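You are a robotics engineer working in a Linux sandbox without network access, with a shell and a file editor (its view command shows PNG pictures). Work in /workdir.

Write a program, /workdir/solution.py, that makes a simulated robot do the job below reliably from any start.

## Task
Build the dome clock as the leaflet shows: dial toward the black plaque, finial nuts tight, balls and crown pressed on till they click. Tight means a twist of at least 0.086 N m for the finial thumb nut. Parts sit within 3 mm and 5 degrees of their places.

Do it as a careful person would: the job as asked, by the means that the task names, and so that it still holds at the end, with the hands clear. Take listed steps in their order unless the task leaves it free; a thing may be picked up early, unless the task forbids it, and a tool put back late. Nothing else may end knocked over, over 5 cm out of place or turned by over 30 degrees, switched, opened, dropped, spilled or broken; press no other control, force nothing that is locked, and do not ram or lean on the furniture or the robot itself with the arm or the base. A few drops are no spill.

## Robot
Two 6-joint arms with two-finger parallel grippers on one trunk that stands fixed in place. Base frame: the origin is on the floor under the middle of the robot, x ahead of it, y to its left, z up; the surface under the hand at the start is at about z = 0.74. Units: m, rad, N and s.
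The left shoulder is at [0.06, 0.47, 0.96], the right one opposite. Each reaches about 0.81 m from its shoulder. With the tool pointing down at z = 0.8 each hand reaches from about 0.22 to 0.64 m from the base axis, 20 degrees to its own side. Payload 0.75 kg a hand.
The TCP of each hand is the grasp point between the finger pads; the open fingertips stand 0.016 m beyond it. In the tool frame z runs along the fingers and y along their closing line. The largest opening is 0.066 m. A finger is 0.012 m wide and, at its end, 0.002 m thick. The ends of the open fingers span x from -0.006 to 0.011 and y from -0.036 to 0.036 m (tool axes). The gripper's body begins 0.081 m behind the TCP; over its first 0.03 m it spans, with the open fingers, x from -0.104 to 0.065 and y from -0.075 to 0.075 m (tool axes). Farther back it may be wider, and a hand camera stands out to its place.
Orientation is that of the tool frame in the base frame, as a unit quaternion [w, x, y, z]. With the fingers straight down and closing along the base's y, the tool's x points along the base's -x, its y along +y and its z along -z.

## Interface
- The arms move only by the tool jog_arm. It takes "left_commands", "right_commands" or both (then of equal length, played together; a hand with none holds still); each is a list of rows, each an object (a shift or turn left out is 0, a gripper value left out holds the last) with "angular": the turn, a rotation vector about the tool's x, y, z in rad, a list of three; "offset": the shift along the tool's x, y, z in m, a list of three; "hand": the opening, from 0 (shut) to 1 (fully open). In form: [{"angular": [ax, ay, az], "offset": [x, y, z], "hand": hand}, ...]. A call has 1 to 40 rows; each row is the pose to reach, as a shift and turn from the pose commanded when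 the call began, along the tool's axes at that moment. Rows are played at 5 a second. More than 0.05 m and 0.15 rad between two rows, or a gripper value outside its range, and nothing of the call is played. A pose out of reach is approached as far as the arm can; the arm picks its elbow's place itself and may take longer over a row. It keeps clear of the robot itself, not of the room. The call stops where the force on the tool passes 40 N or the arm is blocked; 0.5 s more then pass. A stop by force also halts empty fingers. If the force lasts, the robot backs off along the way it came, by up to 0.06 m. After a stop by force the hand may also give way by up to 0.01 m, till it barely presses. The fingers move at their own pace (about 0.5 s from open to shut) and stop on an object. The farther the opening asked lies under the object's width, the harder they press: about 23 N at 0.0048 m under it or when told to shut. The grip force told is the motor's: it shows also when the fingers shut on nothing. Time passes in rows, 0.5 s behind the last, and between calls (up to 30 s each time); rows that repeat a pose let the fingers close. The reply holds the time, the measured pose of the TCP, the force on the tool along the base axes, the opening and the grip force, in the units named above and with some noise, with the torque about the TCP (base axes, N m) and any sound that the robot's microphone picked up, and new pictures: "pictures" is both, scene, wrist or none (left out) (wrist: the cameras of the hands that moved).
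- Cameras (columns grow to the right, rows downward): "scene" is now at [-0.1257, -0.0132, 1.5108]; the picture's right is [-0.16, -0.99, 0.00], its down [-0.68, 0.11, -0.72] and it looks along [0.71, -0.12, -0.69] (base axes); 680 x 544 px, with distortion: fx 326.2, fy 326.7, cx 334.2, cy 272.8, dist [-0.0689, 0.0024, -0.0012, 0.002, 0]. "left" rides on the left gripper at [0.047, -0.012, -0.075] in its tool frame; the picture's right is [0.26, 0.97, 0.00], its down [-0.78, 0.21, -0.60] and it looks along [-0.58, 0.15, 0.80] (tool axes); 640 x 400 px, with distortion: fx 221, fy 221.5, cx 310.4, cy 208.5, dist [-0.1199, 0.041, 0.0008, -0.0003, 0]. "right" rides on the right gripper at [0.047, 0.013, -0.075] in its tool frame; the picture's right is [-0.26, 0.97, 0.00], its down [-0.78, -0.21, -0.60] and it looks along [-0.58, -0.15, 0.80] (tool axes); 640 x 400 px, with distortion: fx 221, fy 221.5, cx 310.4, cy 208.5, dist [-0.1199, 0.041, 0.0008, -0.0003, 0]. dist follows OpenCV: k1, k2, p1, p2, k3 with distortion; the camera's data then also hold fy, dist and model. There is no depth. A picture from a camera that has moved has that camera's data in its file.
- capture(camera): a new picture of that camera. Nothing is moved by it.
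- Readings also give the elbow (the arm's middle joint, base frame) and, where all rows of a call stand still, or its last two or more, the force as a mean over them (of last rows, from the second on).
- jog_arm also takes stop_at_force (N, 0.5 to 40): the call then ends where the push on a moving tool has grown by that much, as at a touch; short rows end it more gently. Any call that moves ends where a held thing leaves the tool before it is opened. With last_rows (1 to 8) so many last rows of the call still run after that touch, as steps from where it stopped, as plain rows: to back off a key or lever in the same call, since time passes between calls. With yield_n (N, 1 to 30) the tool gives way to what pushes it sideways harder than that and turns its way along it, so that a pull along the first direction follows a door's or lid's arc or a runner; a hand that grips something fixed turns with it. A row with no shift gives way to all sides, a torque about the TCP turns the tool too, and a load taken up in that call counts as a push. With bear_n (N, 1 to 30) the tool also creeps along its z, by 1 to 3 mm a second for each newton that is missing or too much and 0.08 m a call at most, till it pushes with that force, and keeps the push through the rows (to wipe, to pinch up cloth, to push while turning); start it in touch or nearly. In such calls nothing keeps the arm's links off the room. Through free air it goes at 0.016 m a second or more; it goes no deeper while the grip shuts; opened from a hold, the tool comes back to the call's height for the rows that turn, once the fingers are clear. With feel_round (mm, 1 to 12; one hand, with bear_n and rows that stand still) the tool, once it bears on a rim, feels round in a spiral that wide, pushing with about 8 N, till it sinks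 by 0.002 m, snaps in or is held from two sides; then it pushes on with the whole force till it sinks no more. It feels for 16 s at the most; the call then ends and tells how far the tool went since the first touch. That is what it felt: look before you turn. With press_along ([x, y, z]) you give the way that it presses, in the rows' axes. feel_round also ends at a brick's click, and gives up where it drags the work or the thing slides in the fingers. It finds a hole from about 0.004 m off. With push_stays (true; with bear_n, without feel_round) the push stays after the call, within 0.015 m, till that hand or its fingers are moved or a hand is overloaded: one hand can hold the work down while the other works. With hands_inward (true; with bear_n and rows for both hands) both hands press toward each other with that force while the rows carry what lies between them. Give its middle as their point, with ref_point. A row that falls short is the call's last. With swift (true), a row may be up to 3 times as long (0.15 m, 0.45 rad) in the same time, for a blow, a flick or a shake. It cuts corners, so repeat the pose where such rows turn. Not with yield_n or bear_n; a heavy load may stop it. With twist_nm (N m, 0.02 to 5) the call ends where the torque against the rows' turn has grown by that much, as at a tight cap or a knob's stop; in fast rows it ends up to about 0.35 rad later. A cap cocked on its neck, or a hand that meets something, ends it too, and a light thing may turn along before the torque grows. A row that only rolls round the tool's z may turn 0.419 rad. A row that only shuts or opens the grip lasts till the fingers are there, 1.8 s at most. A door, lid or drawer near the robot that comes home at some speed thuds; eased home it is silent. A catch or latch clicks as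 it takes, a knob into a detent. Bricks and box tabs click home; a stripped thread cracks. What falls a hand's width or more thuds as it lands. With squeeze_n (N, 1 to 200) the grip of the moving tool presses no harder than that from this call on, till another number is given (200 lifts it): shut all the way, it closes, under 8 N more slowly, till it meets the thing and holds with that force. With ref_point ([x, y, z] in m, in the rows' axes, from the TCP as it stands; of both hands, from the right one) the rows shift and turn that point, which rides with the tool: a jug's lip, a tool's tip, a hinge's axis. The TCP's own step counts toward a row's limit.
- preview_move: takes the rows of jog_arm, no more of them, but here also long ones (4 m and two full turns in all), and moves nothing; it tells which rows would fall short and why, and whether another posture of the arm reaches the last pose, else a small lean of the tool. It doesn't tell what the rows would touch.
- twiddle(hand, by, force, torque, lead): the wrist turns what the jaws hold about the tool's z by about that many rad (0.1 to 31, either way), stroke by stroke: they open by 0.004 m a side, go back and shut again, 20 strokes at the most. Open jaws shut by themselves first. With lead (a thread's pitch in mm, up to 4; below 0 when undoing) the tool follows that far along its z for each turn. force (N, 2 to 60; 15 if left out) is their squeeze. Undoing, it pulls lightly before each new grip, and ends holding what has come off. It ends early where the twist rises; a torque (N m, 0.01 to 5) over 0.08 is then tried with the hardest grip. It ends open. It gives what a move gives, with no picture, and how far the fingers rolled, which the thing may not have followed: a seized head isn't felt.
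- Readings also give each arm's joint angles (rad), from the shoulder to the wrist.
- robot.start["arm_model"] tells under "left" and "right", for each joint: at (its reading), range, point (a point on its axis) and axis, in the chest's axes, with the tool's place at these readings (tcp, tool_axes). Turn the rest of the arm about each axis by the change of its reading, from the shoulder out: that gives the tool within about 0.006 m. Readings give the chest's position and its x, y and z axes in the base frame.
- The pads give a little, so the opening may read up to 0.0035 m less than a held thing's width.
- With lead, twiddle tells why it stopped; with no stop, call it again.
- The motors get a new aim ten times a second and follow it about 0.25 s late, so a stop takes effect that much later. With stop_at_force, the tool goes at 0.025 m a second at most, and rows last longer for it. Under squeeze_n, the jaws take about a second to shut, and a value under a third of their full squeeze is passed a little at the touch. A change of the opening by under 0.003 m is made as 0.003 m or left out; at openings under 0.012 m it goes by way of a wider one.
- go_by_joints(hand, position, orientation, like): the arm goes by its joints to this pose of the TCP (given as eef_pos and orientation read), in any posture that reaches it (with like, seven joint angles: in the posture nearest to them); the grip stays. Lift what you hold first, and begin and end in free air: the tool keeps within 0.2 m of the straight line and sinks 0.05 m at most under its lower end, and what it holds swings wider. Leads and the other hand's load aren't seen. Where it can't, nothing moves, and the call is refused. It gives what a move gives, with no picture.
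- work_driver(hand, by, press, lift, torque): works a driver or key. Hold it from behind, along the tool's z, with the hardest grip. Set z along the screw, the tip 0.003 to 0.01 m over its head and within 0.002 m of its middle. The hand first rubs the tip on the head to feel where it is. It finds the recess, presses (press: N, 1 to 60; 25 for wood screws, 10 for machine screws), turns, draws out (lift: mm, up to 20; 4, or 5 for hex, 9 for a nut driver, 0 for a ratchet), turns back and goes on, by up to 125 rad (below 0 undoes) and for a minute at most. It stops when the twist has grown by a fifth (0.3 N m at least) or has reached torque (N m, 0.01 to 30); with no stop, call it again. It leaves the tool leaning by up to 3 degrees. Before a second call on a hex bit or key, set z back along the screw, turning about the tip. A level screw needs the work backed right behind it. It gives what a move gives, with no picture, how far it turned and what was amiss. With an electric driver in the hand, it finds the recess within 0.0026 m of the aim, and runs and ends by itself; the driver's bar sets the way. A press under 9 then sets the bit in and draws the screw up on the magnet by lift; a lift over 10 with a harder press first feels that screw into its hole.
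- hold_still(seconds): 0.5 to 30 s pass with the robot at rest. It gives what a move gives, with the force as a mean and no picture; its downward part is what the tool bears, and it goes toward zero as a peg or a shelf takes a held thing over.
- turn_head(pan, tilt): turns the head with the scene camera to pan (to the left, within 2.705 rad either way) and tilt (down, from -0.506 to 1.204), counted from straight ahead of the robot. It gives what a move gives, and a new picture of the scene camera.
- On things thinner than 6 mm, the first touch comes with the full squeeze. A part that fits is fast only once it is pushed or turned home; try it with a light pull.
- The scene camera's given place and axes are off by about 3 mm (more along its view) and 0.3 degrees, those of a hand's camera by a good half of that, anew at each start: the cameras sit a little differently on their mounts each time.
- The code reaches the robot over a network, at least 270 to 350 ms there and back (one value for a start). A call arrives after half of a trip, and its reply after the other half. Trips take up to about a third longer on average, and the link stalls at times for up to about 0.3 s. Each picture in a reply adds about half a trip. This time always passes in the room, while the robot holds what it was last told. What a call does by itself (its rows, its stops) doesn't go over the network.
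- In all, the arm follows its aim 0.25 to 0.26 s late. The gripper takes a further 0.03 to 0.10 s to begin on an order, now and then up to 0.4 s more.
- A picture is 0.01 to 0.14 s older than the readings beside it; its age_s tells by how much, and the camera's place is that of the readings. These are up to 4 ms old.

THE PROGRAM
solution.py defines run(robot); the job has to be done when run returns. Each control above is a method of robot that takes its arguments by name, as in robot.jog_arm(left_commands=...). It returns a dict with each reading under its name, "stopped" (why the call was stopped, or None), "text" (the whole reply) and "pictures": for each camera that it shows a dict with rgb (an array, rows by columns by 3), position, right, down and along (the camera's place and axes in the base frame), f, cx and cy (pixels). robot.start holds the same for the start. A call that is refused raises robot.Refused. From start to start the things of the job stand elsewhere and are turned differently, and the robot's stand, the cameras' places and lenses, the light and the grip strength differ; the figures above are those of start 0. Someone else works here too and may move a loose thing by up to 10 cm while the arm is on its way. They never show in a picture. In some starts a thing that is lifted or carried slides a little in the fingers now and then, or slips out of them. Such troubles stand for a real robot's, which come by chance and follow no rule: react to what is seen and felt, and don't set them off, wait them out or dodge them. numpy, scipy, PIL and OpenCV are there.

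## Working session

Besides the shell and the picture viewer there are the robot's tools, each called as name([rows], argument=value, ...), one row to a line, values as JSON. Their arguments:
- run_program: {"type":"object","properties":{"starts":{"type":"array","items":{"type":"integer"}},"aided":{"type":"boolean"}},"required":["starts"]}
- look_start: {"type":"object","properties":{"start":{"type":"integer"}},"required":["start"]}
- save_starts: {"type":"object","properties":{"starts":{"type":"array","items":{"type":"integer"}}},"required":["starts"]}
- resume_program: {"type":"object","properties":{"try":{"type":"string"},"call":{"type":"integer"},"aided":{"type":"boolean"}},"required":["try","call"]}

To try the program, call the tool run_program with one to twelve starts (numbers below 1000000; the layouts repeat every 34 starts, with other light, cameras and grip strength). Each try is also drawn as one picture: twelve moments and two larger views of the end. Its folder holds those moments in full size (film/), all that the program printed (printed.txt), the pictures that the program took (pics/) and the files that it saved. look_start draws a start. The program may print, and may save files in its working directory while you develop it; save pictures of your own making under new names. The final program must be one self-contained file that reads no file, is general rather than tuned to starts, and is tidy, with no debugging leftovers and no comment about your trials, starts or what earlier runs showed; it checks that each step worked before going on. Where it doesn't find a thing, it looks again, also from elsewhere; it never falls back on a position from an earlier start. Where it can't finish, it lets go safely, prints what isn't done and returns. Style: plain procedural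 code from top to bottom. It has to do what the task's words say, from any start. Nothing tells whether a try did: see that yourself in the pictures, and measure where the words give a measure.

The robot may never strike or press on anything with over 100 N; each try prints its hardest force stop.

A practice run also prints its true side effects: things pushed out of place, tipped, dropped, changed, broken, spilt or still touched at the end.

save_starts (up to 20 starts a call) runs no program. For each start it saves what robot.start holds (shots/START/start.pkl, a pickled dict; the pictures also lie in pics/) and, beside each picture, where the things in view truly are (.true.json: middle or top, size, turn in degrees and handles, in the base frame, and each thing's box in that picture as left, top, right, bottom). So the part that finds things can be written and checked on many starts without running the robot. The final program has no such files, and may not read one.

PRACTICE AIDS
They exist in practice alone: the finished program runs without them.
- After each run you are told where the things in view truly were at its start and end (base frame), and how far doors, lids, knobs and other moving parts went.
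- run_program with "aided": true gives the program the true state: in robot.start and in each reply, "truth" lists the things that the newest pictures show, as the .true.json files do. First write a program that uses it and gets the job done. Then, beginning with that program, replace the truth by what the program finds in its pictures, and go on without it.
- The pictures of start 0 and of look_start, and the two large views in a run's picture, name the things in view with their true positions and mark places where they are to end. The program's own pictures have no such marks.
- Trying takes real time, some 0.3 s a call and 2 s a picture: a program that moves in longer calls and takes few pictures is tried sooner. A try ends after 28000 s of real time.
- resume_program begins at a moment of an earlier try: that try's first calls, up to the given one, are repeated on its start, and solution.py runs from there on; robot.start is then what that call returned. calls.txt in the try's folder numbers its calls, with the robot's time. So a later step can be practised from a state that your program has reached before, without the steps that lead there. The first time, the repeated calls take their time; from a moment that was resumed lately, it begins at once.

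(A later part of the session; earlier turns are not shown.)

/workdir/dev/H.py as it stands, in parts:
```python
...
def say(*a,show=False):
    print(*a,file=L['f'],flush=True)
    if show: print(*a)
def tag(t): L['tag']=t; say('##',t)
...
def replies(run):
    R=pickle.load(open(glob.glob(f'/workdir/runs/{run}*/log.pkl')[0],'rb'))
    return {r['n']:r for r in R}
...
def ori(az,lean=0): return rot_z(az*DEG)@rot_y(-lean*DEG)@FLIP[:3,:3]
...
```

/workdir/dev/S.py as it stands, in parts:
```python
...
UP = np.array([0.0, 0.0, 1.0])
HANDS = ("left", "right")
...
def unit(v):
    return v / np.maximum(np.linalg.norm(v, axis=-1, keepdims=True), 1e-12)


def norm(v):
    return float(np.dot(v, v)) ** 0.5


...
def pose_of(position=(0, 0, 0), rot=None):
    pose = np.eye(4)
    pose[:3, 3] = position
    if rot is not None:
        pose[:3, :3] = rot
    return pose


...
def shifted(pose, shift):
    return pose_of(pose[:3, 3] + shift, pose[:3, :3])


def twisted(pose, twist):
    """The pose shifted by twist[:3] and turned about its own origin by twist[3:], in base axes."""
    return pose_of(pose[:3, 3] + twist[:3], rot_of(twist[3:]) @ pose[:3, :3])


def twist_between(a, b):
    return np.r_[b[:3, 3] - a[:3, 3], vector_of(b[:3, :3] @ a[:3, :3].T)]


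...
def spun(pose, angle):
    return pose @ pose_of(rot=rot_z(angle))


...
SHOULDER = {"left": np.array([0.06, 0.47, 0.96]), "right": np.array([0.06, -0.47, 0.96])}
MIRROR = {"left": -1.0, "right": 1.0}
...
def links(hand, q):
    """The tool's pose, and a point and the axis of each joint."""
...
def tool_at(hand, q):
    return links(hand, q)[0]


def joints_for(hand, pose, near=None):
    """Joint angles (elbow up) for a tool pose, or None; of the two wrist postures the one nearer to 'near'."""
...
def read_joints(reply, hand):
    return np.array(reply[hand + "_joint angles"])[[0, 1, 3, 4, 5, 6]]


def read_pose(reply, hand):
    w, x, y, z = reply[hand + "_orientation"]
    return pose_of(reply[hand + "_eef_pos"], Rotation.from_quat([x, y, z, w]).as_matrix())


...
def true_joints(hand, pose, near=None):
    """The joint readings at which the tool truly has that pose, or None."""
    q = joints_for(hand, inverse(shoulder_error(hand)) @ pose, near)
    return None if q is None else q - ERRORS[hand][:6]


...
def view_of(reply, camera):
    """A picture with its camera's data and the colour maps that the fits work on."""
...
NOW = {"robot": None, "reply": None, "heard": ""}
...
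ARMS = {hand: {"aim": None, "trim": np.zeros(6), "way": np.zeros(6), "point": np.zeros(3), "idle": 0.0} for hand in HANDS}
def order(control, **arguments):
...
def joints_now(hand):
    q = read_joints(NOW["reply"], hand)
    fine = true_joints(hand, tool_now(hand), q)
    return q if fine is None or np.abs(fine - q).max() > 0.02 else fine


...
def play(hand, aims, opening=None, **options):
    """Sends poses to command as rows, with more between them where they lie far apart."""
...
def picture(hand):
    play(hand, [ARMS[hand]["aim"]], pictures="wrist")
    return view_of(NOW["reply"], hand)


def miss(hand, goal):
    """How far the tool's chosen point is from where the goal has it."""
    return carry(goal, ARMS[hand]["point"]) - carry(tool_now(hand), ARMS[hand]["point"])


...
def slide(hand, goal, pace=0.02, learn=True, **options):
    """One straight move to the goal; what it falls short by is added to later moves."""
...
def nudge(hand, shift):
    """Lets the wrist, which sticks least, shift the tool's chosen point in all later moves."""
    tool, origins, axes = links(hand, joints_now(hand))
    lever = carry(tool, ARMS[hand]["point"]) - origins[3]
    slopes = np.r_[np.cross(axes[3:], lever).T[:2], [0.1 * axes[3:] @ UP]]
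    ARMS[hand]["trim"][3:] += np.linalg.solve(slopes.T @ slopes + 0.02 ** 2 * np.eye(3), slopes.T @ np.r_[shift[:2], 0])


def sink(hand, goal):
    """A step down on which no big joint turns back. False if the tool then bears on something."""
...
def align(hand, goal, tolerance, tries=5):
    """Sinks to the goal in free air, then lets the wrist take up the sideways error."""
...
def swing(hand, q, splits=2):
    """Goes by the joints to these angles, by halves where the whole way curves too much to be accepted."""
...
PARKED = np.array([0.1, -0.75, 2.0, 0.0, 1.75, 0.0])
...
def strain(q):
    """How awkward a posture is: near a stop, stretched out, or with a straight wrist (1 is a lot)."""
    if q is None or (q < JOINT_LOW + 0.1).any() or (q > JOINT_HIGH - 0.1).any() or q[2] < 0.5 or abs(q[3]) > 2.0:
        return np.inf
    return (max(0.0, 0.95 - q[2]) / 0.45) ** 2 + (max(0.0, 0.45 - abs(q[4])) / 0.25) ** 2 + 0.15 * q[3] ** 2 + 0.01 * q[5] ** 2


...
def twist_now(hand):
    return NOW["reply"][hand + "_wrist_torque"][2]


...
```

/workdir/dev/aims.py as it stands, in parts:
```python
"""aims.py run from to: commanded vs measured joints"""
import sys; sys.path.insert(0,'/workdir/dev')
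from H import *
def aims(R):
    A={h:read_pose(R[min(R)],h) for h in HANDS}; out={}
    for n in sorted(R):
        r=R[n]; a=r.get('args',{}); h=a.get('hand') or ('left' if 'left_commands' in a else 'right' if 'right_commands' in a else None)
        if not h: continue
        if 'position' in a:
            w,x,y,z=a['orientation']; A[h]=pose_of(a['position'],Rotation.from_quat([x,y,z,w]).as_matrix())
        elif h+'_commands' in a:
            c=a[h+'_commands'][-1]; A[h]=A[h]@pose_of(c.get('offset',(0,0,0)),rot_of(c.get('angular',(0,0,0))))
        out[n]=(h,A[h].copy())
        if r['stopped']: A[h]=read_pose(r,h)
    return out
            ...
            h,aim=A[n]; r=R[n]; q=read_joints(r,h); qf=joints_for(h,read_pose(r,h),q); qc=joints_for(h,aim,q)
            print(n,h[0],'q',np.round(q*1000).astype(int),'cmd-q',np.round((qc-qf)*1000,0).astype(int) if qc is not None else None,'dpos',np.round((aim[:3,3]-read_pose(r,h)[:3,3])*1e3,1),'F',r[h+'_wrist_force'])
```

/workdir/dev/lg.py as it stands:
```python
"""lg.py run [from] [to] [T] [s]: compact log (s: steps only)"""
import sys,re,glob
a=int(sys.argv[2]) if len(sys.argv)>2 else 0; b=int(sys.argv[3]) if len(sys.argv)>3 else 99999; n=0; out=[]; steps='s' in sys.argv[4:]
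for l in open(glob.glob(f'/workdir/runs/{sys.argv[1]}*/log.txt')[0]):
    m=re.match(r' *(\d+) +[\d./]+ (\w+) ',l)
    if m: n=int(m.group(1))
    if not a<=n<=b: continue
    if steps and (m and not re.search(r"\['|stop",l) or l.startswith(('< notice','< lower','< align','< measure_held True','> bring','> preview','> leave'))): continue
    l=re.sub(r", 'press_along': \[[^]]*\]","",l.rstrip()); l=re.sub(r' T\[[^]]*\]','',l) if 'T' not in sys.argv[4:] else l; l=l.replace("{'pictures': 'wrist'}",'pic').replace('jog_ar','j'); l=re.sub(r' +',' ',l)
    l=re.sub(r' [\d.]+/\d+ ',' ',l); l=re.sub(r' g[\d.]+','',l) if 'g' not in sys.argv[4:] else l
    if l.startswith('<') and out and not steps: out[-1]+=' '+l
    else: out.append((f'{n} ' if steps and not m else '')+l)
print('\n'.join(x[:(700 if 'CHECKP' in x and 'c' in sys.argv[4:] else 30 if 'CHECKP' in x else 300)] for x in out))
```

```bash
cd /workdir; cat > tmp/ik2.py <<'EOF'
import sys; sys.path.insert(0,'/workdir/dev')
from aims import *
rows=[]
for run in ('028_start116','028_start46','028_start114'):
    R=replies(run); A=aims(R); last={}
    for n in sorted(A):
        h,aim=A[n]; r=R[n]
        q0=read_joints(r,h); T=read_pose(r,h); qc=joints_for(h,aim,q0)
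        if qc is None or r['stopped']: continue
        _,o,ax=links(h,q0); J=np.r_[np.cross(ax,T[:3,3]-o).T,ax.T]; tau=-J.T@np.r_[r[h+'_wrist_force'],r[h+'_wrist_torque']]
        mv=twist_between(last.get(h,aim),aim); last[h]=aim
        tool=tool_at(h,q0); g=np.array([[np.cross(ax[j],p-o[j])[2] for p in (o[2],o[3],tool[:3,3])] for j in range(6)])
        rows.append((('position' in r['args']),norm(mv[:3]),norm(mv[3:]),qc-q0,tau,g,q0,len(r['args'].get(h+'_commands',[])),T,aim))
go=np.array([r[0] for r in rows]); d=np.array([r[1] for r in rows]); lead=np.array([r[3] for r in rows]); tau=np.array([r[4] for r in rows]); G=np.array([r[5] for r in rows]); Q=np.array([r[6] for r in rows])
res=np.zeros_like(lead)
for j in range(6):
    X=np.c_[tau[:,j],G[:,j]*(j>0),np.ones(len(rows))]; c=np.linalg.lstsq(X[go],lead[go,j],rcond=None)[0]; res[:,j]=lead[:,j]-X@c; print(j,'K',round(1/c[0]),np.round(c[1:],4))
for name,m in (('go',go),('jog0',~go&(d<1e-6)),('jog<3',~go&(d>1e-6)&(d<.003)),('jog<10',~go&(d>.003)&(d<.01)),('jog<30',~go&(d>.01)&(d<.03)),('jog>30',~go&(d>.03))):
    print(name,m.sum(),'rms mrad',np.round(res[m].std(0)*1e3,1),'stretched',np.round(res[m&(Q[:,2]<1.1)].std(0)*1e3,1))
EOF
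python tmp/ik2.py
```

```text
0 K 197 [ 0.  0.  0. -0.]
1 K 442 [-0.03  0.01  0.05  0.01]
2 K 152 [ 0.    0.03 -0.    0.  ]
3 K -341 [-0.    0.    0.07  0.  ]
4 K -2793 [ 0.02  0.    0.05 -0.  ]
5 K 9 [-0.01  0.   -0.    0.  ]
go 351 rms mrad [ 5.1 11.2  4.2  3.9  4.1  4.8] stretched [ 3.9 11.9  4.9  4.1  4.2  3.4]
jog0 370 rms mrad [ 4.3 10.3  5.4  2.8  4.1  4.4] stretched [ 4.1 10.9  6.9  2.4  5.   4. ]
jog<3 159 rms mrad [3.9 3.2 6.1 3.3 5.2 4.6] stretched [3.9 3.3 6.8 2.9 5.6 4.2]
jog<10 184 rms mrad [4.4 5.8 6.8 3.3 5.  4.8] stretched [4.6 6.4 7.7 3.  5.7 4.3]
jog<30 128 rms mrad [ 5.5 11.5  6.3  3.1  4.6  5.7] stretched [ 6.2 10.   7.4  2.9  4.9  6.1]
jog>30 117 rms mrad [ 6.7 10.7  7.7  3.9  5.2  4.9] stretched [ 3.9 11.4  9.3  2.4  5.9  3.4]
```

```bash
cd /workdir; cat > solution.py <<'EOF'
import sys; sys.path.insert(0,'/workdir/dev')
from H import *
@guarded
def run(robot):
    h='left'
    play(h,[shifted(ARMS[h]['aim'],.03*UP)]); play('right',[shifted(ARMS['right']['aim'],.05*UP)]); swing('right',PARKED)
    for name,p in (('far',[.34,-.012,.99]),('near',[.34,.15,.99])):
        q=joints_for(h,pose_of(p,ori(-40,0)))
        for mode in ('plain','detour','go'):
            tag(name+' '+mode); swing(h,q-[0,.03,0,0,0,0]); swing(h,q)
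            c=joints_for(h,ARMS[h]['aim'],q)
            for d in (0,1,2,3,4,5,4,3,2,1,0):
                qq=c+[0,0,0,0,.003*d,0]; aim=tool_at(h,qq)
                if mode=='plain': play(h,[aim]*2,pictures='wrist')
                elif mode=='detour': play(h,[spun(aim,.1),aim,aim],pictures='wrist')
                else:
                    x,y,z,w=Rotation.from_matrix(aim[:3,:3]).as_quat().tolist()
                    order('go_by_joints',hand=h,position=aim[:3,3].tolist(),orientation=[w,x,y,z],like=np.insert(qq,2,0.).tolist()); ARMS[h]['aim']=aim; picture(h)
                v=view_of(NOW['reply'],h); qf=joints_for(h,v['read'],q)
                say('Q',d,np.round((qf-c)*1e3,1),np.round((v['read'][:3,3]-tool_at(h,c)[:3,3])*1e3,1))
EOF
cat tmp/dry_b.txt
```

```text
2 ok sim 1676 cpu [5, 0, 5, 0, 1, 0, 8, 1, 0, 0, 0] downs 6 drags 1 maxc 3.1 [0.39 0.  ] 86
4 FAIL the balls: no hand can bring the ball to its place sim 423 cpu [4, 0] downs 1 drags 1 maxc 1.8 [ 0.31 -0.01] 116
6 ok sim 1554 cpu [5, 0, 5, 0, 1, 0, 7, 1, 0, 0, 0] downs 4 drags 1 maxc 3.2 [0.34 0.  ] 88
8 ok sim 1547 cpu [3, 1, 5, 0, 1, 0, 6, 1, 2, 0, 0] downs 3 drags 1 maxc 4.6 [ 0.31 -0.01] -56
10 ok sim 1482 cpu [6, 0, 5, 0, 1, 0, 4, 1, 3, 0, 0] downs 3 drags 1 maxc 4.1 [0.33 0.01] -114
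12 ok sim 1530 cpu [2, 0, 5, 0, 1, 0, 12, 1, 6, 0, 0] downs 3 drags 1 maxc 3.1 [ 0.35 -0.01] 112
14 ok sim 1610 cpu [4, 0, 6, 0, 1, 1, 6, 1, 0, 0, 0] downs 4 drags 1 maxc 3.3 [0.31 0.  ] -98
16 ok sim 1508 cpu [2, 0, 5, 0, 1, 0, 11, 1, 3, 0, 0] downs 2 drags 1 maxc 3.3 [0.37 0.  ] 87
18 FAIL the crown: no hand can bring the crown to its place sim 1326 cpu [3, 0, 6, 0, 1, 0, 4, 1] downs 2 drags 1 maxc 3.9 [ 0.32 -0.01] -87
```

run_program(starts=[46])

```text
start 46: the program ran to its end; ended at 147 s after 103 calls; force stops 0; side effects: none; picture: runs/029_start46/film.png
truly, at the start (base frame, m): clock base middle [0.392, 0.031, 0.796], turned 172.0 degrees; pendulum middle [0.521, 0.209, 0.772], turned 101.0 degrees; clock pillar middle [0.387, 0.372, 0.783], turned -98.0 degrees; clock pillar middle [0.38, 0.317, 0.783], turned -98.0 degrees; clock platform middle [0.44, 0.33, 0.766], turned -98.0 degrees; clock movement middle [0.478, -0.171, 0.776], turned 145.0 degrees; glass dome middle [0.633, -0.269, 0.851], turned -78.0 degrees; pendulum ball middle [0.43, 0.474, 0.749], turned 40.0 degrees; pendulum ball middle [0.258, 0.04, 0.749], turned -6.0 degrees; pendulum ball middle [0.346, 0.463, 0.749], turned 121.0 degrees; pendulum ball middle [0.566, 0.276, 0.749], turned -46.0 degrees; finial thumb nut middle [0.537, -0.074, 0.748], turned 97.0 degrees; finial thumb nut middle [0.493, -0.102, 0.748], turned 136.0 degrees; clock crown middle [0.237, -0.023, 0.748], turned 57.0 degrees; crown block middle [0.31, -0.24, 0.749], turned -90.0 degrees; clock parts board middle [0.376, 0.288, 0.751], turned -98.0 degrees
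truly, at the end (base frame, m): clock base middle [0.392, 0.031, 0.796], turned 172.0 degrees; pendulum middle [0.521, 0.209, 0.772], turned 101.0 degrees; clock pillar middle [0.387, 0.372, 0.783], turned -98.0 degrees; clock pillar middle [0.38, 0.317, 0.783], turned -98.0 degrees; clock platform middle [0.44, 0.33, 0.766], turned -98.0 degrees; clock movement middle [0.478, -0.171, 0.776], turned 145.0 degrees; glass dome middle [0.633, -0.269, 0.851], turned -78.0 degrees; pendulum ball middle [0.43, 0.474, 0.749], turned 40.0 degrees; pendulum ball middle [0.258, 0.04, 0.749], turned -6.0 degrees; pendulum ball middle [0.346, 0.463, 0.749], turned 121.0 degrees; pendulum ball middle [0.566, 0.276, 0.749], turned -46.0 degrees; finial thumb nut middle [0.537, -0.074, 0.748], turned 97.0 degrees; finial thumb nut middle [0.493, -0.102, 0.748], turned 136.0 degrees; clock crown middle [0.237, -0.023, 0.748], turned 57.0 degrees; clock parts board middle [0.376, 0.288, 0.751], turned -98.0 degrees; leaflet middle [0.725, 0.166, 0.873], turned -89.0 degrees
calls 103 sim 147 real 98
```

```bash
cd /workdir; grep -E "^(Q|##)" runs/029_start46/log.txt | tr -s ' '
```

```text
## far plain
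Q 0 [ 5.3 2.6 23.4 -0.4 -11.3 1.7] [-2.7 -1.2 -8.2]
Q 1 [ 4.8 6.6 24.1 -0.3 -9.7 1.5] [ -2.6 -0.8 -10.6]
Q 2 [ 4.5 6.7 24.5 -0.4 -8.6 1.3] [ -2.6 -0.5 -10.8]
Q 3 [ 4.7 20.9 -2.9 -3.3 19. 1.5] [ -3.2 1.4 -10.8]
Q 4 [ 4.3 24.9 7.9 -2.9 13.3 1.2] [ -3.1 1.5 -16.1]
Q 5 [ 4.1 25. 7.4 -2.8 12.6 1.1] [ -2.9 1.4 -16. ]
Q 4 [ 4.1 20.3 -2.3 -3.1 21.1 1.2] [ -3.2 2. -10.6]
Q 3 [ 4. 20.4 -2.6 -3. 19.9 1.2] [ -3. 1.8 -10.6]
Q 2 [ 3.4 23.1 -4.1 -3. 13.9 0.7] [ -2. 0.7 -11.7]
Q 1 [ 3.7 24.5 0.6 -2.8 10.7 1.3] [ -2.1 0.5 -13.8]
Q 0 [ 3.4 35.2 -19.1 -2.4 15. 0.9] [ -1.2 -0.9 -14.2]
## far detour
Q 0 [-4.3 17.3 11.3 1. 1.3 -7.4] [ 1.5 1.9 -12.9]
Q 1 [ -4.9 36.7 -35.5 0.6 32.3 -8.9] [ 1.6 2.5 -10.3]
Q 2 [-4.1 34.7 5.5 0.2 4.9 -9.1] [ 1.7 1.6 -20.9]
Q 3 [-3.9 29.8 10.3 -2.4 12. -7.2] [ 1. 3.6 -19.5]
Q 4 [ -3.9 38. -36.9 -2.4 40.2 -9.5] [ 0.9 3.7 -10.6]
Q 5 [ -3.3 35.6 -24.8 -1.9 34.6 -7. ] [ 0.4 3.7 -12.7]
Q 4 [-3.6 18.2 43.2 -0.6 -8.6 -9.9] [ 0.5 3.4 -22.5]
Q 3 [-3.2 17.9 31.9 1.8 0.7 -5. ] [ -0.3 3.5 -19.1]
Q 2 [-2.9 16.8 22.1 -1.5 -0.7 -6.6] [ 0.8 2.5 -15.7]
Q 1 [-2.8 19.7 15.8 -4.1 6.1 -6.4] [ 0.9 3.2 -15.5]
Q 0 [-2.4 20. 2. 0.6 6.4 -6.2] [ 0.7 1.3 -11.7]
## far go
Q 0 [ 5.1 21.4 6.9 -0.8 0.2 -4.6] [ -2.4 -1.3 -14. ]
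Q 1 [ 4.6 21.6 7.2 -0.8 0.4 -4.6] [ -2.2 -1.1 -14.2]
Q 2 [ 4.6 19.9 23.7 -0.9 -3.2 -4. ] [ -2.8 0. -18. ]
Q 3 [ 4.4 20. -1.8 -0.8 20.5 -3.5] [ -3.6 1.6 -10.7]
Q 4 [ 4. 20.2 -2.6 -0.8 20.4 -3.4] [ -3.4 1.6 -10.6]
Q 5 [ 3.2 20.6 16.2 -0.4 8.1 -4. ] [ -2.9 1.5 -16.2]
Q 4 [ 2.8 22.2 13.2 -0.4 11.1 -3.9] [ -2.8 1.8 -16.2]
Q 3 [ 2.9 23.3 -9.3 -0.4 24.2 -3.3] [ -2.9 1.8 -10.4]
Q 2 [ 2.6 24.9 -11.4 -0.3 25.1 -3.2] [ -2.7 1.8 -10.7]
Q 1 [ 2.5 25.4 29.3 -1.5 -13.8 -1.5] [ -0.9 -0.7 -22.7]
Q 0 [ 2.4 24.4 29.9 -1.6 -13.8 -1.2] [ -0.9 -0.6 -22.3]
## near plain
Q 0 [-3.9 6.2 4. -1.5 2.2 -4.8] [ 0.6 2.2 -3.8]
Q 1 [-3.7 6.7 4.3 -1.5 2.3 -4.6] [ 0.5 2.2 -4.1]
Q 2 [-3.2 6.9 4. 1. 5.6 -4.1] [-0.4 2.2 -4.1]
Q 3 [-3.2 7.2 5. 1.1 5.9 -4.1] [-0.6 2.4 -4.5]
Q 4 [-3.3 7.2 9.7 0.3 7.2 -4.2] [-1.4 3.6 -5.9]
Q 5 [-3. 7. 9.8 -0.8 11.3 -4.2] [-1.9 4.3 -5.8]
Q 4 [-2.9 7.4 9.9 -0.9 11.2 -4.2] [-1.9 4.3 -6. ]
Q 3 [-2.4 8.8 10.5 -0.9 10.2 -3.7] [-2. 4.1 -6.8]
Q 2 [-2.4 9.3 9.9 -1. 10.4 -3.8] [-1.9 4. -6.8]
Q 1 [-2.5 8.9 9.4 -3.9 9.7 -3. ] [-1.3 4.2 -6.5]
Q 0 [-2.6 9.8 8.7 1.1 0.8 -3.6] [-0.7 2.1 -6.7]
## near detour
Q 0 [ 5.6 8.4 15.3 -2.1 -1.7 -7.6] [-3.6 1. -8.1]
Q 1 [ 5.1 10.4 12. -1.6 8.7 -11. ] [-4.3 2. -8. ]
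Q 2 [ 4.9 10.5 11.5 -2.1 9.7 -6.3] [-4.2 2.2 -7.9]
Q 3 [ 4.4 10.8 11.2 -1.5 15.1 -5.8] [-4.8 3. -7.9]
Q 4 [ 4.2 11.1 10.1 -1.6 14.8 -5.1] [-4.5 2.8 -7.7]
Q 5 [ 4. 10.6 10.8 -1.2 12.5 -8.2] [-4.3 2.6 -7.7]
Q 4 [ 3.7 10.9 10.4 -0.9 14.1 -8.1] [-4.4 2.8 -7.7]
Q 3 [ 3.7 11. 10.5 -1.7 11.2 -5.6] [-3.9 2.5 -7.8]
Q 2 [ 3.5 11.2 9.8 -0.6 6. -6.5] [-3.2 1.5 -7.7]
Q 1 [ 3.1 11.2 9.2 -1.9 9.1 -4. ] [-3.2 2.1 -7.5]
Q 0 [ 3.2 11.8 8.6 -1.8 0.6 -7.1] [-2. 0.7 -7.6]
## near go
Q 0 [-5.7 10.2 1.4 0.3 6.2 -3.4] [ 0.9 2.5 -4.7]
Q 1 [-5.4 10.7 2.7 0.4 5.4 -3.3] [ 0.7 2.5 -5.3]
Q 2 [-5.2 10.9 3.4 0.4 5.5 -3.4] [ 0.5 2.6 -5.6]
Q 3 [-4.8 11.3 3.9 -0.7 7.5 -2.2] [ 0.2 3. -5.9]
Q 4 [-4.3 11.3 4.8 -0.8 7.7 -2. ] [-0.1 3.1 -6.2]
Q 5 [-4.2 11.4 5.1 -2. 9.9 -0.8] [-0.3 3.6 -6.3]
Q 4 [-3.3 11.9 5.5 -2.2 12.9 -0.1] [-1. 3.9 -6.6]
Q 3 [-3.1 12.1 5.4 -2.4 13.3 -0. ] [-1.1 3.9 -6.7]
Q 2 [-2.7 12.2 5.3 -2.5 13.5 0.1] [-1.2 3.8 -6.7]
Q 1 [-2.6 11.9 6.7 -2.1 4.2 -0.1] [-0.3 2.6 -7. ]
Q 0 [-2.5 12.4 6.3 -1.9 4.3 -0.1] [-0.3 2.5 -7.1]
```

```bash
cd /workdir; for r in 028_start46 028_start114 028_start116; do python dev/lg.py $r | grep -E "let_down|leave|< lower|< align|press_on" | awk '/let_down/{p=1} /leave/{p=0} p' | sed 's/w[0-9.]* //; s/ j[0-9]* / /' | cut -c1-120; done; python dev/lg.py 028_start114 0 200 s | grep -E "drag|rods|stopped" | cut -c1-120
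```

```text
> let_down pendulum [372.7 8. 768. ]y-41.1t0.0 0.0115 0.0000
 195 L [373.9 4.9 842.6] F[1.2, -1.8, -0.1] < align False miss [0.5 0.8 2.9]
 201 L [373.9 5.5 830.1] F[-0.6, 1.2, 4.6] < lower False miss [ 0.4 -0.1 -0.6]
> let_down ball 4 [374. -17.5 786.1]y-12.0t0.0 0.0060 0.0000
 241 R [374.7 -17.8 812. ] F[1.4, 0.2, -0.4] < align False miss [0.1 0.5 3.9]
 246 R [376.2 -17.1 807.6] F[-0.7, -4.0, 5.5] < lower False miss [-1.5 -0.3 -2.3]
> let_down ball 3 [369. 31.7 789. ]y-170.7t0.0 0.0060 0.0000
 300 L [373.8 38. 815.9] F[1.1, -2.6, 0.0] < align True miss [-0.2 0.1 2.5]
 305 L [374.9 38.4 805.9] F[-2.7, 2.6, 3.7] < lower True miss [-1.3 -0.3 2. ]
> let_down ball 2 [347.8 5.5 786.1]y-160.4t0.0 0.0060 0.0000
 365 L [340.9 1.2 807.4] F[-2.1, 4.6, 0.4] < align False miss [-0.1 -0.5 4.7]
 368 L [341.8 -0.2 803.9] F[-2.4, 0.9, 4.3] < lower False miss [-0.9 1. -2.3]
> let_down ball 1 [395.9 13.4 788.5]y57.5t0.0 0.0060 0.0000
 435 L [402.6 18.4 812. ] F[0.4, 0.3, 0.8] < align False miss [-0.1 0.9 4.7]
 440 L [403.7 17.3 805.8] F[1.0, -0.9, 2.7] < lower True miss [-1.4 2.1 0.4]
> let_down pendulum [365.7 -0.5 768.4]y-58.0t0.0 0.0115 0.0000
 170 L [366.7 -2.6 842.7] F[1.4, -1.7, 0.6] < align False miss [ 0.1 -0.4 3.7]
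 175 L [367.4 -3.3 833.2] F[0.4, 1.2, 4.9] < lower False miss [-0.6 0.4 -2.8]
> let_down ball 1 [374.1 22.6 785.8]y-79.0t0.0 0.0060 0.0000
 215 L [373.1 21.9 814. ] F[0.8, -1.4, 0.3] < align True miss [ 0.3 -0. 0.7]
 220 L [376.4 22.8 808.2] F[-0.5, 2.3, 5.3] < lower False miss [-3. -0.8 -4.1]
 227 L [373.7 23.3 811.4] F[-1.1, 1.1, -0.1] < align False miss [ 0.2 -0.5 3.2]
 232 L [376. 21. 806.1] F[-0.2, 1.5, 3.5] < lower True miss [-2.3 1.9 -2. ]
> let_down ball 2 [355.5 -21.9 788.3]y18.5t0.0 0.0060 0.0000
 299 L [350.9 -25.4 812.9] F[1.3, 1.5, 0.2] < align False miss [-0.5 0.1 4.3]
 304 L [350.4 -26.2 805.8] F[-1.1, 0.9, 3.3] < lower True miss [0. 1.1 0.9]
> let_down ball 4 [343.6 10.4 786.3]y-130.3t0.0 0.0060 0.0000
 358 L [345. 8.4 815.1] F[0.5, -0.2, 1.0] < align True miss [-0.2 0.2 1.6]
 363 L [345.2 8.2 806.8] F[-2.1, 2.4, 5.9] < lower False miss [-0.4 0.5 -0.7]
> let_down ball 3 [387. -12.4 788.4]y167.2t0.0 0.0060 0.0000
 421 L [381.1 -9.4 814.6] F[0.5, -0.6, 0.8] < align True miss [0.2 0.2 0.6]
 426 L [383.1 -7.7 803.8] F[0.3, 0.8, 3.7] < lower True miss [-1.8 -1.5 1. ]
> let_down pendulum [327.7 10. 768.1]y-4.1t0.0 0.0115 0.0000
 155 L [329.5 6.4 841.7] F[-2.4, 4.7, 0.6] < align False miss [ 1. -1.8 2.3]
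 162 L [330.1 4.9 827.9] F[0.2, -1.6, 7.5] < lower False miss [-0. 0.3 0.2]
> let_down ball 2 [311.6 28.7 785.8]y145.9t0.0 0.0060 0.0000
 202 L [312.2 28.6 812.9] F[0.2, 0.8, 0.3] < align False miss [ 0.7 -0.4 3.1]
 205 L [313.4 28. 810. ] F[-3.5, 3.3, 6.7] < lower False miss [-0.7 0.4 -4.5]
 210 L [313. 29.3 814.8] F[-1.1, -1.3, -0.7] < align True miss [0.2 0.1 1.2]
 215 L [314. 29.8 806.2] F[-2.3, 2.2, 7.1] < lower False miss [-0.9 -0.4 -0.6]
> let_down ball 4 [340.9 -9.5 788.5]y-40.8t0.0 0.0060 0.0000
 273 L [340.9 -13.2 812.6] F[-2.1, 4.3, 2.2] < align True miss [ 0.2 -0.1 4.3]
 274 L [341.3 -14. 812.2] F[-1.8, 1.8, 4.7] < lower False miss [-0.3 0.9 -5.8]
 281 L [342.5 -11.3 813.7] F[-0.3, 1.1, 0.1] < align False miss [-1. -0.9 3.1]
 285 L [343. -12.7 809.5] F[-2.7, 3.3, 5.2] < lower False miss [-1.5 0.6 -3.1]
 292 L [339.4 -11.1 813.4] F[-1.4, 2.7, -0.3] < align False miss [ 1. -1.2 3.4]
 296 L [340.3 -12.7 808.3] F[0.7, -0.1, 7.8] < lower False miss [ 0.1 0.5 -1.9]
22 < find_rods base:l [395.6 32.3 740.1]y-7.6t0.1
48 > drag <l c0.4 lean0>
77 < find_rods base:l [375.2 10.8 740.4]y-36.7t0.2
77 > drag <r c0.4 lean15>
107 < find_rods base:l [367.3 1.1 740.6]y-47.0t0.1
107 > drag <r c0.4 lean15>
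137 < find_rods base:l [365.9 -0.6 740.5]y-57.6t0.0
```

```bash
cd /workdir; cat > solution.py <<'EOF'
import sys; sys.path.insert(0,'/workdir/dev')
from H import *
@guarded
def run(robot):
    h='left'
    play(h,[shifted(ARMS[h]['aim'],.03*UP)]); play('right',[shifted(ARMS['right']['aim'],.05*UP)]); swing('right',PARKED)
    q=joints_for(h,pose_of([.34,-.012,.99],ori(-40,0)))
    swing(h,q-[0,.03,0,0,0,0]); swing(h,q); A=ARMS[h]['aim']; c=joints_for(h,A,q); say('Q c',c)
    def go(label,aim,rows=2,**k):
        play(h,[aim]*rows,pictures='wrist',**k); v=view_of(NOW['reply'],h); qf=joints_for(h,v['read'],q); qc=joints_for(h,aim,q)
        say('Q',label,np.round((qf-c)*1e3,1),'rel',np.round((qf-qc)*1e3)[[1,2,4]],np.round(twist_between(aim,v['read'])*1e3,1))
    for k in range(3): go('same',A,2+4*k)
    for k in range(1,7): go('tiny',shifted(A,k*2e-5*UP))
    B=tool_at(h,c+[0,0,0,0,.012,0])
    for k in range(4): go('B',B); go('A',A)
    for k in range(1,13): go('down',shifted(A,-k*.001*UP))
    A=shifted(A,-.012*UP); r=unit((A[:3,3]-SHOULDER[h])*[1,1,0])
    for k in range(1,9): go('in',shifted(A,-k*.0005*r))
    for k in range(1,9): go('pitch',twisted(shifted(A,-.004*r),np.r_[0,0,0,np.cross(r,UP)*.003*k]))
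EOF
cat tmp/dry_b.txt | tail -7
```

```text
20 ok sim 1572 cpu [7, 0, 6, 0, 1, 0, 15, 1, 0, 0, 0] downs 4 drags 1 maxc 3.2 [0.3  0.01] 77
22 ok sim 1645 cpu [5, 0, 6, 0, 1, 0, 12, 1, 0, 0, 0] downs 5 drags 1 maxc 3.7 [0.32 0.  ] 91
24 ok sim 1624 cpu [3, 0, 5, 0, 1, 0, 9, 1, 1, 0, 0] downs 5 drags 1 maxc 3.1 [0.39 0.  ] -82
26 ok sim 1424 cpu [3, 0, 5, 0, 1, 0, 2, 1, 0, 0, 0] downs 1 drags 1 maxc 3.3 [ 0.33 -0.01] -76
28 ok sim 1623 cpu [5, 0, 6, 0, 1, 0, 4, 1, 0, 0, 0] downs 5 drags 1 maxc 4.0 [0.33 0.  ] -85
30 ok sim 1512 cpu [3, 0, 5, 0, 1, 0, 1, 1, 3, 0, 0] downs 2 drags 1 maxc 3.7 [0.39 0.  ] -85
32 ok sim 1715 cpu [6, 0, 6, 0, 1, 0, 3, 1, 3, 0, 0] downs 5 drags 1 maxc 3.2 [0.31 0.01] 78
```

run_program(starts=[46])

```text
start 46: the program ran to its end; ended at 80 s after 50 calls; force stops 0; side effects: none; picture: runs/030_start46/film.png
truly, at the start (base frame, m): clock base middle [0.392, 0.031, 0.796], turned 172.0 degrees; pendulum middle [0.521, 0.209, 0.772], turned 101.0 degrees; clock pillar middle [0.387, 0.372, 0.783], turned -98.0 degrees; clock pillar middle [0.38, 0.317, 0.783], turned -98.0 degrees; clock platform middle [0.44, 0.33, 0.766], turned -98.0 degrees; clock movement middle [0.478, -0.171, 0.776], turned 145.0 degrees; glass dome middle [0.633, -0.269, 0.851], turned -78.0 degrees; pendulum ball middle [0.43, 0.474, 0.749], turned 40.0 degrees; pendulum ball middle [0.258, 0.04, 0.749], turned -6.0 degrees; pendulum ball middle [0.346, 0.463, 0.749], turned 121.0 degrees; pendulum ball middle [0.566, 0.276, 0.749], turned -46.0 degrees; finial thumb nut middle [0.537, -0.074, 0.748], turned 97.0 degrees; finial thumb nut middle [0.493, -0.102, 0.748], turned 136.0 degrees; clock crown middle [0.237, -0.023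, 0.748], turned 57.0 degrees; crown block middle [0.31, -0.24, 0.749], turned -90.0 degrees; clock parts board middle [0.376, 0.288, 0.751], turned -98.0 degrees
truly, at the end (base frame, m): clock base middle [0.392, 0.031, 0.796], turned 172.0 degrees; pendulum middle [0.521, 0.209, 0.772], turned 101.0 degrees; clock pillar middle [0.387, 0.372, 0.783], turned -98.0 degrees; clock pillar middle [0.38, 0.317, 0.783], turned -98.0 degrees; clock platform middle [0.44, 0.33, 0.766], turned -98.0 degrees; clock movement middle [0.478, -0.171, 0.776], turned 145.0 degrees; glass dome middle [0.633, -0.269, 0.851], turned -78.0 degrees; pendulum ball middle [0.43, 0.474, 0.749], turned 40.0 degrees; pendulum ball middle [0.258, 0.04, 0.749], turned -6.0 degrees; pendulum ball middle [0.346, 0.463, 0.749], turned 121.0 degrees; pendulum ball middle [0.566, 0.276, 0.749], turned -46.0 degrees; finial thumb nut middle [0.537, -0.074, 0.748], turned 97.0 degrees; finial thumb nut middle [0.493, -0.102, 0.748], turned 136.0 degrees; clock crown middle [0.237, -0.023, 0.748], turned 57.0 degrees; crown block middle [0.31, -0.24, 0.749], turned -90.0 degrees; clock parts board middle [0.376, 0.288, 0.751], turned -98.0 degrees
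calls 50 sim 80 real 63
```

```bash
cd /workdir; grep -E "^(Q|##)" runs/030_start46/log.txt | tr -s ' '
```

```text
Q c [ 1.04 0.87 0.39 -0. 1.86 0.34]
Q same [ 5.3 2.6 23.4 -0.4 -11.3 1.7] rel [ 3. 23. -11.] [-2.7 -1.2 -8.2 12.9 7.1 -3.5]
Q same [ 4.8 3.1 23.8 -0.4 -11.1 1.7] rel [ 3. 24. -11.] [-2.5 -1. -8.6 13.9 7.6 -3. ]
Q same [ 3.9 2.8 25.9 -0. -11.4 1.4] rel [ 3. 26. -11.] [-2.2 -0.6 -9. 14.9 8.7 -2.5]
Q tiny [ 3.6 3. 26. -0. -11.3 1.4] rel [ 3. 26. -11.] [-2.1 -0.5 -9.2 15.4 9. -2.3]
Q tiny [ 3.4 3.4 26. -0. -11. 1.4] rel [ 3. 27. -11.] [-2. -0.4 -9.4 15.9 9.3 -2. ]
Q tiny [ 3.7 7.4 20. -0.3 -8.9 2. ] rel [ 7. 21. -9.] [ -1.9 -0.8 -10. 16.1 9.1 -1.6]
Q tiny [ 3.6 8.4 20.6 -0.4 -2.9 1.9] rel [ 8. 22. -4.] [ -2.5 0.3 -10.7 22.7 12.9 -1.7]
Q tiny [ 3.4 10.4 16.4 -0.4 -1.1 1.7] rel [10. 18. -2.] [ -2.3 0.2 -10.6 22.4 12.7 -1.6]
Q tiny [ 3.3 9.9 17.2 -0.5 -1.9 1.6] rel [ 9. 19. -3.] [ -2.2 0.2 -10.6 22.1 12.4 -1.5]
Q B [ 2.8 15.5 17.4 -0.6 3.5 1.2] rel [15. 17. -8.] [ -1.1 -0.8 -13.6 21.3 11.8 -1.4]
Q A [ 2.7 12.7 17.1 2.7 -0.7 1.2] rel [13. 17. -1.] [ -2.5 0.2 -12. 23.8 16.9 -2.2]
Q B [ 2.6 14.9 27.6 2.7 -2.3 1. ] rel [ 15. 28. -14.] [ -1.6 -1. -16.2 23. 16.5 -2.3]
Q A [ 2.8 19.1 2. 1.2 8.9 1.6] rel [19. 2. 9.] [ -2.3 0.3 -11.2 25.3 16.1 -1.6]
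Q B [ 2.8 21.2 10.8 1.2 6.9 1.7] rel [21. 11. -5.] [ -1.3 -1.2 -14.9 22.6 14.6 -1.5]
Q A [ 2.3 25.3 -12.6 -0.1 10.7 1.2] rel [ 25. -13. 11.] [ -1.1 -0.7 -10.5 20.2 11.8 -1. ]
Q B [ 2.1 27.6 -18.3 -1.8 28.7 1.1] rel [ 28. -18. 17.] [ -0.9 -0. -10.1 23.3 11.7 -0.4]
Q A [ 2. 32.4 -13.9 1.5 11. 0.6] rel [ 32. -14. 11.] [ -1.1 -1. -14.1 24.8 16.2 -1.8]
Q down [ 1.9 33.5 -15.8 1.5 11.5 0.7] rel [ 38. -29. 20.] [ -1. -1.1 -13.2 24.6 16.1 -1.7]
Q down [ 1.8 33.3 17.8 1.6 -5.3 1.1] rel [43. -7. 10.] [ -1.3 -0.5 -21.7 38.8 24.5 -1.2]
Q down [ 1.6 28.5 32.3 1.7 -15.7 0.9] rel [42. -4. 7.] [ -1.1 -0.6 -22.2 38.1 24.2 -1.2]
Q down [ 1.7 22.8 46. 1.6 -24.1 1. ] rel [40. -1. 6.] [ -1.2 -0.5 -22. 37.8 24. -1.2]
Q down [ 1.3 20.7 52.9 1.8 -25.2 0.7] rel [42. -5. 12.] [ -1.4 0.2 -21.8 40.9 26. -1.1]
Q down [ 1. 20.1 52.7 2. -28.2 0.6] rel [ 44. -15. 15.] [ -1. -0.3 -20.4 37.4 24.2 -1. ]
Q down [ 1.2 18.4 65.3 1.9 -37.5 0.6] rel [ 46. -12. 12.] [ -1. -0.5 -22.1 38.8 24.9 -1.2]
Q down [ 0.7 9. 89. 2.1 -52.5 0.2] rel [39. 3. 3.] [ -0.9 -0.1 -22.8 38.2 24.8 -1. ]
Q down [ 0.9 9. 85.9 1.9 -50.2 0.2] rel [42. -9. 12.] [ -1. -0.1 -20.9 37.7 24.3 -1.2]
Q down [ 0.2 8.5 94. 2.1 -57.9 -0.1] rel [44. -9. 10.] [ -0.5 -0.3 -22. 37.5 24.3 -0.9]
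Q down [ 0.1 4.1 111.7 2.2 -70.1 -0.1] rel [42. 0. 3.] [ -0.5 -0.2 -23.7 38.4 25. -0.8]
Q down [ 0.2 3.7 111.6 2.2 -68.2 0. ] rel [44. -8. 11.] [ -0.7 0.1 -22.4 39.5 25.6 -0.7]
Q in [ 0. -7.9 136.7 2.4 -84.3 -0. ] rel [38. 7. -1.] [ -0.6 0.1 -23.3 37.1 24.5 -0.6]
Q in [ -0.1 -8.6 137.3 2.5 -84.4 -0.1] rel [42. -1. 3.] [ -0.3 -0.2 -23.1 37. 24.5 -0.6]
Q in [ 0.2 -9.7 135.3 2.4 -82.4 0.6] rel [ 46. -12. 10.] [ -0.3 -0.7 -21.9 36.1 23.9 -0.3]
Q in [ -0.1 -19.9 157. 2.5 -92.2 -0.1] rel [40. 0. 4.] [ -0.5 0.1 -22.6 37.5 24.9 -0.5]
Q in [ 0. -29.7 174.9 2.1 -100. 0.1] rel [35. 10. 0.] [ -0.9 0.7 -22.4 38. 24.7 -0.5]
Q in [ -0.1 -30.3 175.5 2.1 -99.9 -0. ] rel [39. 2. 4.] [ -0.6 0.3 -22.2 37.9 24.7 -0.5]
Q in [ -0.2 -31. 176.1 2.2 -100. -0.1] rel [43. -6. 8.] [ -0.4 0. -22. 37.8 24.7 -0.5]
Q in [ -0.3 -38.6 193.8 2.5 -110.7 -0.1] rel [40. 4. 1.] [ -0.4 0.1 -23. 37.1 24.6 -0.4]
Q pitch [ -0.4 -49.8 214.5 2.6 -123.8 -0.2] rel [33. 15. -4.] [ -0.7 0.7 -22.9 36.6 24.4 -0.4]
Q pitch [ -0.5 -50.4 214.9 2.5 -123.6 -0.2] rel [38. 6. 3.] [ -0.7 0.8 -22.7 39.2 25.9 -0.4]
Q pitch [ -0.5 -54.5 223. 2.4 -131.4 -0.5] rel [39. 5. 3.] [ -0.5 0.6 -22.8 38.5 25.3 -0.5]
Q pitch [ -0.6 -59.3 231.5 2.6 -140.1 -0.3] rel [39. 5. 1.] [ -0.3 0.3 -22.7 36.7 24.5 -0.3]
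Q pitch [ -0.8 -60. 232.5 2.6 -140.5 -0.4] rel [43. -3. 8.] [ -0.3 0.4 -22.6 39.2 26. -0.2]
Q pitch [ -0.2 -73.3 257.3 2.6 -156.3 0.1] rel [34. 13. -1.] [ -1. 1. -22.6 38.1 25.3 -0.3]
Q pitch [ -0.4 -78.2 265.6 3. -163.9 0.1] rel [34. 13. -2.] [ -0.9 0.9 -22.4 36.9 25.1 -0.2]
Q pitch [ -0.5 -78.8 266.1 3. -163.9 -0. ] rel [37. 5. 5.] [ -0.9 1. -22.2 39.4 26.6 -0.2]
```

```bash
cd /workdir; cat > solution.py <<'EOF'
import sys; sys.path.insert(0,'/workdir/dev')
from H import *
@guarded
def run(robot):
    rng=np.random.default_rng(int(os.getcwd()[-3:]))
    for h in HANDS: play(h,[shifted(ARMS[h]['aim'],.05*UP)])
    for h in HANDS: swing(h,PARKED)
    out=[]
    for h in HANDS:
        ARMS[h]['point']=np.array([.004,0,.018])
        for trial in range(24):
            while True:
                p=np.array([rng.uniform(.29,.40),rng.uniform(-.03,.05)*-MIRROR[h],.90]); az=np.degrees(np.arctan2(*(p-SHOULDER[h])[1::-1]))
                lean=rng.choice([0,15,30,45]); goal=pose_of(p,ori(az+rng.uniform(-50,50),lean)); q=true_joints(h,shifted(goal,.06*UP))
                if strain(q)<1: break
            if trial%8==0: pass
            mode=trial%4
            swing(h,q+[rng.normal()*.05,-.08,0,0,0,0]); swing(h,q); M=[]
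            def note(z): M.append(miss(h,shifted(goal,z*UP))*1e3)
            for z in (.038,.020): slide(h,shifted(goal,z*UP)); note(z)
            if mode==0:
                slide(h,shifted(goal,.010*UP)); note(.01); S.align(h,shifted(goal,.0045*UP),.0004); note(.0045)
                for z in (.001,-.002): sink(h,shifted(goal,z*UP)); note(z)
            elif mode==1:
                for z in (.010,-.002): slide(h,shifted(goal,z*UP)); note(z)
            elif mode==2:
                for z in (.012,.005,-.002): slide(h,shifted(goal,z*UP)); note(z)
            else:
                for z in (.014,.009,.004,-.002):
                    sink(h,shifted(goal,z*UP)); note(z); nudge(h,.6*np.clip(miss(h,goal),-.003,.003))
            out.append((mode,lean,joints_now(h),np.array(M),h,p))
        swing(h,PARKED)
    pickle.dump(out,open('out.pkl','wb'))
EOF

```

```text
(no output)
```

run_program(starts=[148,150,182])

```text
start 148: the program ran to its end; ended at 560 s after 394 calls; force stops 0; side effects: none; picture: runs/031_start148/film.png
truly, at the start (base frame, m): clock base middle [0.392, 0.031, 0.796], turned 172.0 degrees; pendulum middle [0.521, 0.209, 0.772], turned 101.0 degrees; clock pillar middle [0.387, 0.372, 0.783], turned -98.0 degrees; clock pillar middle [0.38, 0.317, 0.783], turned -98.0 degrees; clock platform middle [0.44, 0.33, 0.766], turned -98.0 degrees; clock movement middle [0.478, -0.171, 0.776], turned 145.0 degrees; glass dome middle [0.633, -0.269, 0.851], turned -78.0 degrees; pendulum ball middle [0.43, 0.474, 0.749], turned 40.0 degrees; pendulum ball middle [0.258, 0.04, 0.749], turned -6.0 degrees; pendulum ball middle [0.346, 0.463, 0.749], turned 121.0 degrees; pendulum ball middle [0.566, 0.276, 0.749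], turned -46.0 degrees; finial thumb nut middle [0.537, -0.074, 0.748], turned 97.0 degrees; finial thumb nut middle [0.493, -0.102, 0.748], turned 136.0 degrees; clock crown middle [0.237, -0.023, 0.748], turned 57.0 degrees; crown block middle [0.31, -0.24, 0.749], turned -90.0 degrees; clock parts board middle [0.376, 0.288, 0.751], turned -98.0 degrees
truly, at the end (base frame, m): clock base middle [0.392, 0.031, 0.796], turned 172.0 degrees; pendulum middle [0.521, 0.209, 0.772], turned 101.0 degrees; clock pillar middle [0.387, 0.372, 0.783], turned -98.0 degrees; clock pillar middle [0.38, 0.317, 0.783], turned -98.0 degrees; clock platform middle [0.44, 0.33, 0.766], turned -98.0 degrees; clock movement middle [0.478, -0.171, 0.776], turned 145.0 degrees; glass dome middle [0.633, -0.269, 0.851], turned -78.0 degrees; pendulum ball middle [0.43, 0.474, 0.749], turned 40.0 degrees; pendulum ball middle [0.258, 0.04, 0.749], turned -6.0 degrees; pendulum ball middle [0.346, 0.463, 0.749], turned 121.0 degrees; pendulum ball middle [0.566, 0.276, 0.749], turned -46.0 degrees; finial thumb nut middle [0.537, -0.074, 0.748], turned 97.0 degrees; finial thumb nut middle [0.493, -0.102, 0.748], turned 136.0 degrees; clock crown middle [0.237, -0.023, 0.748], turned 57.0 degrees; crown block middle [0.31, -0.24, 0.749], turned -90.0 degrees; clock parts board middle [0.376, 0.288, 0.751], turned -98.0 degrees
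calls 394 sim 560 real 259

start 150: the program ran to its end; ended at 537 s after 384 calls; force stops 0; side effects: none; picture: runs/031_start150/film.png
truly, at the start (base frame, m): clock base middle [0.519, -0.002, 0.796], turned -98.0 degrees; pendulum middle [0.464, 0.189, 0.78], turned 106.0 degrees; clock pillar middle [0.501, 0.384, 0.783], turned -81.0 degrees; clock pillar middle [0.51, 0.329, 0.783], turned -81.0 degrees; clock platform middle [0.564, 0.359, 0.766], turned -81.0 degrees; clock movement middle [0.288, -0.213, 0.776], turned -113.0 degrees; glass dome middle [0.539, -0.272, 0.851], turned -100.0 degrees; pendulum ball middle [0.362, 0.233, 0.749], turned 134.0 degrees; pendulum ball middle [0.31, 0.068, 0.749], turned -167.0 degrees; pendulum ball middle [0.259, 0.286, 0.749], turned -96.0 degrees; pendulum ball middle [0.313, 0.248, 0.749], turned 94.0 degrees; finial thumb nut middle [0.342, -0.118, 0.748], turned -149.0 degrees; finial thumb nut middle [0.364, -0.032, 0.748], turned -165.0 degrees; clock crown middle [0.291, -0.37, 0.748], turned -56.0 degrees; crown block middle [0.31, -0.29, 0.749], turned -90.0 degrees; clock parts board middle [0.514, 0.3, 0.751], turned -81.0 degrees
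truly, at the end (base frame, m): clock base middle [0.519, -0.002, 0.796], turned -98.0 degrees; pendulum middle [0.464, 0.189, 0.78], turned 106.0 degrees; clock pillar middle [0.501, 0.384, 0.783], turned -81.0 degrees; clock pillar middle [0.51, 0.329, 0.783], turned -81.0 degrees; clock platform middle [0.564, 0.359, 0.766], turned -81.0 degrees; clock movement middle [0.288, -0.213, 0.776], turned -113.0 degrees; glass dome middle [0.539, -0.272, 0.851], turned -100.0 degrees; pendulum ball middle [0.362, 0.233, 0.749], turned 134.0 degrees; pendulum ball middle [0.31, 0.068, 0.749], turned -167.0 degrees; pendulum ball middle [0.259, 0.286, 0.749], turned -96.0 degrees; pendulum ball middle [0.313, 0.248, 0.749], turned 94.0 degrees; finial thumb nut middle [0.342, -0.118, 0.748], turned -149.0 degrees; finial thumb nut middle [0.364, -0.032, 0.748], turned -165.0 degrees; clock crown middle [0.291, -0.37, 0.748], turned -56.0 degrees; crown block middle [0.31, -0.29, 0.749], turned -90.0 degrees
calls 384 sim 537 real 255

start 182: the program ran to its end; ended at 555 s after 390 calls; force stops 0; side effects: none; picture: runs/031_start182/film.png
truly, at the start (base frame, m): clock base middle [0.392, 0.031, 0.796], turned 172.0 degrees; pendulum middle [0.521, 0.209, 0.772], turned 101.0 degrees; clock pillar middle [0.387, 0.372, 0.783], turned -98.0 degrees; clock pillar middle [0.38, 0.317, 0.783], turned -98.0 degrees; clock platform middle [0.44, 0.33, 0.766], turned -98.0 degrees; clock movement middle [0.478, -0.171, 0.776], turned 145.0 degrees; glass dome middle [0.633, -0.269, 0.851], turned -78.0 degrees; pendulum ball middle [0.43, 0.474, 0.749], turned 40.0 degrees; pendulum ball middle [0.258, 0.04, 0.749], turned -6.0 degrees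; pendulum ball middle [0.346, 0.463, 0.749], turned 121.0 degrees; pendulum ball middle [0.566, 0.276, 0.749], turned -46.0 degrees; finial thumb nut middle [0.537, -0.074, 0.748], turned 97.0 degrees; finial thumb nut middle [0.493, -0.102, 0.748], turned 136.0 degrees; clock crown middle [0.237, -0.023, 0.748], turned 57.0 degrees; clock parts board middle [0.376, 0.288, 0.751], turned -98.0 degrees; crown block middle [0.31, -0.24, 0.749], turned -90.0 degrees
truly, at the end (base frame, m): clock base middle [0.392, 0.031, 0.796], turned 172.0 degrees; pendulum middle [0.521, 0.209, 0.772], turned 101.0 degrees; clock pillar middle [0.387, 0.372, 0.783], turned -98.0 degrees; clock pillar middle [0.38, 0.317, 0.783], turned -98.0 degrees; clock platform middle [0.44, 0.33, 0.766], turned -98.0 degrees; clock movement middle [0.478, -0.171, 0.776], turned 145.0 degrees; glass dome middle [0.633, -0.269, 0.851], turned -78.0 degrees; pendulum ball middle [0.43, 0.474, 0.749], turned 40.0 degrees; pendulum ball middle [0.258, 0.04, 0.749], turned -6.0 degrees; pendulum ball middle [0.346, 0.463, 0.749], turned 121.0 degrees; pendulum ball middle [0.566, 0.276, 0.749], turned -46.0 degrees; finial thumb nut middle [0.537, -0.074, 0.748], turned 97.0 degrees; finial thumb nut middle [0.493, -0.102, 0.748], turned 136.0 degrees; clock crown middle [0.237, -0.023, 0.748], turned 57.0 degrees; crown block middle [0.31, -0.24, 0.749], turned -90.0 degrees; clock parts board middle [0.376, 0.288, 0.751], turned -98.0 degrees
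calls 390 sim 555 real 260
```

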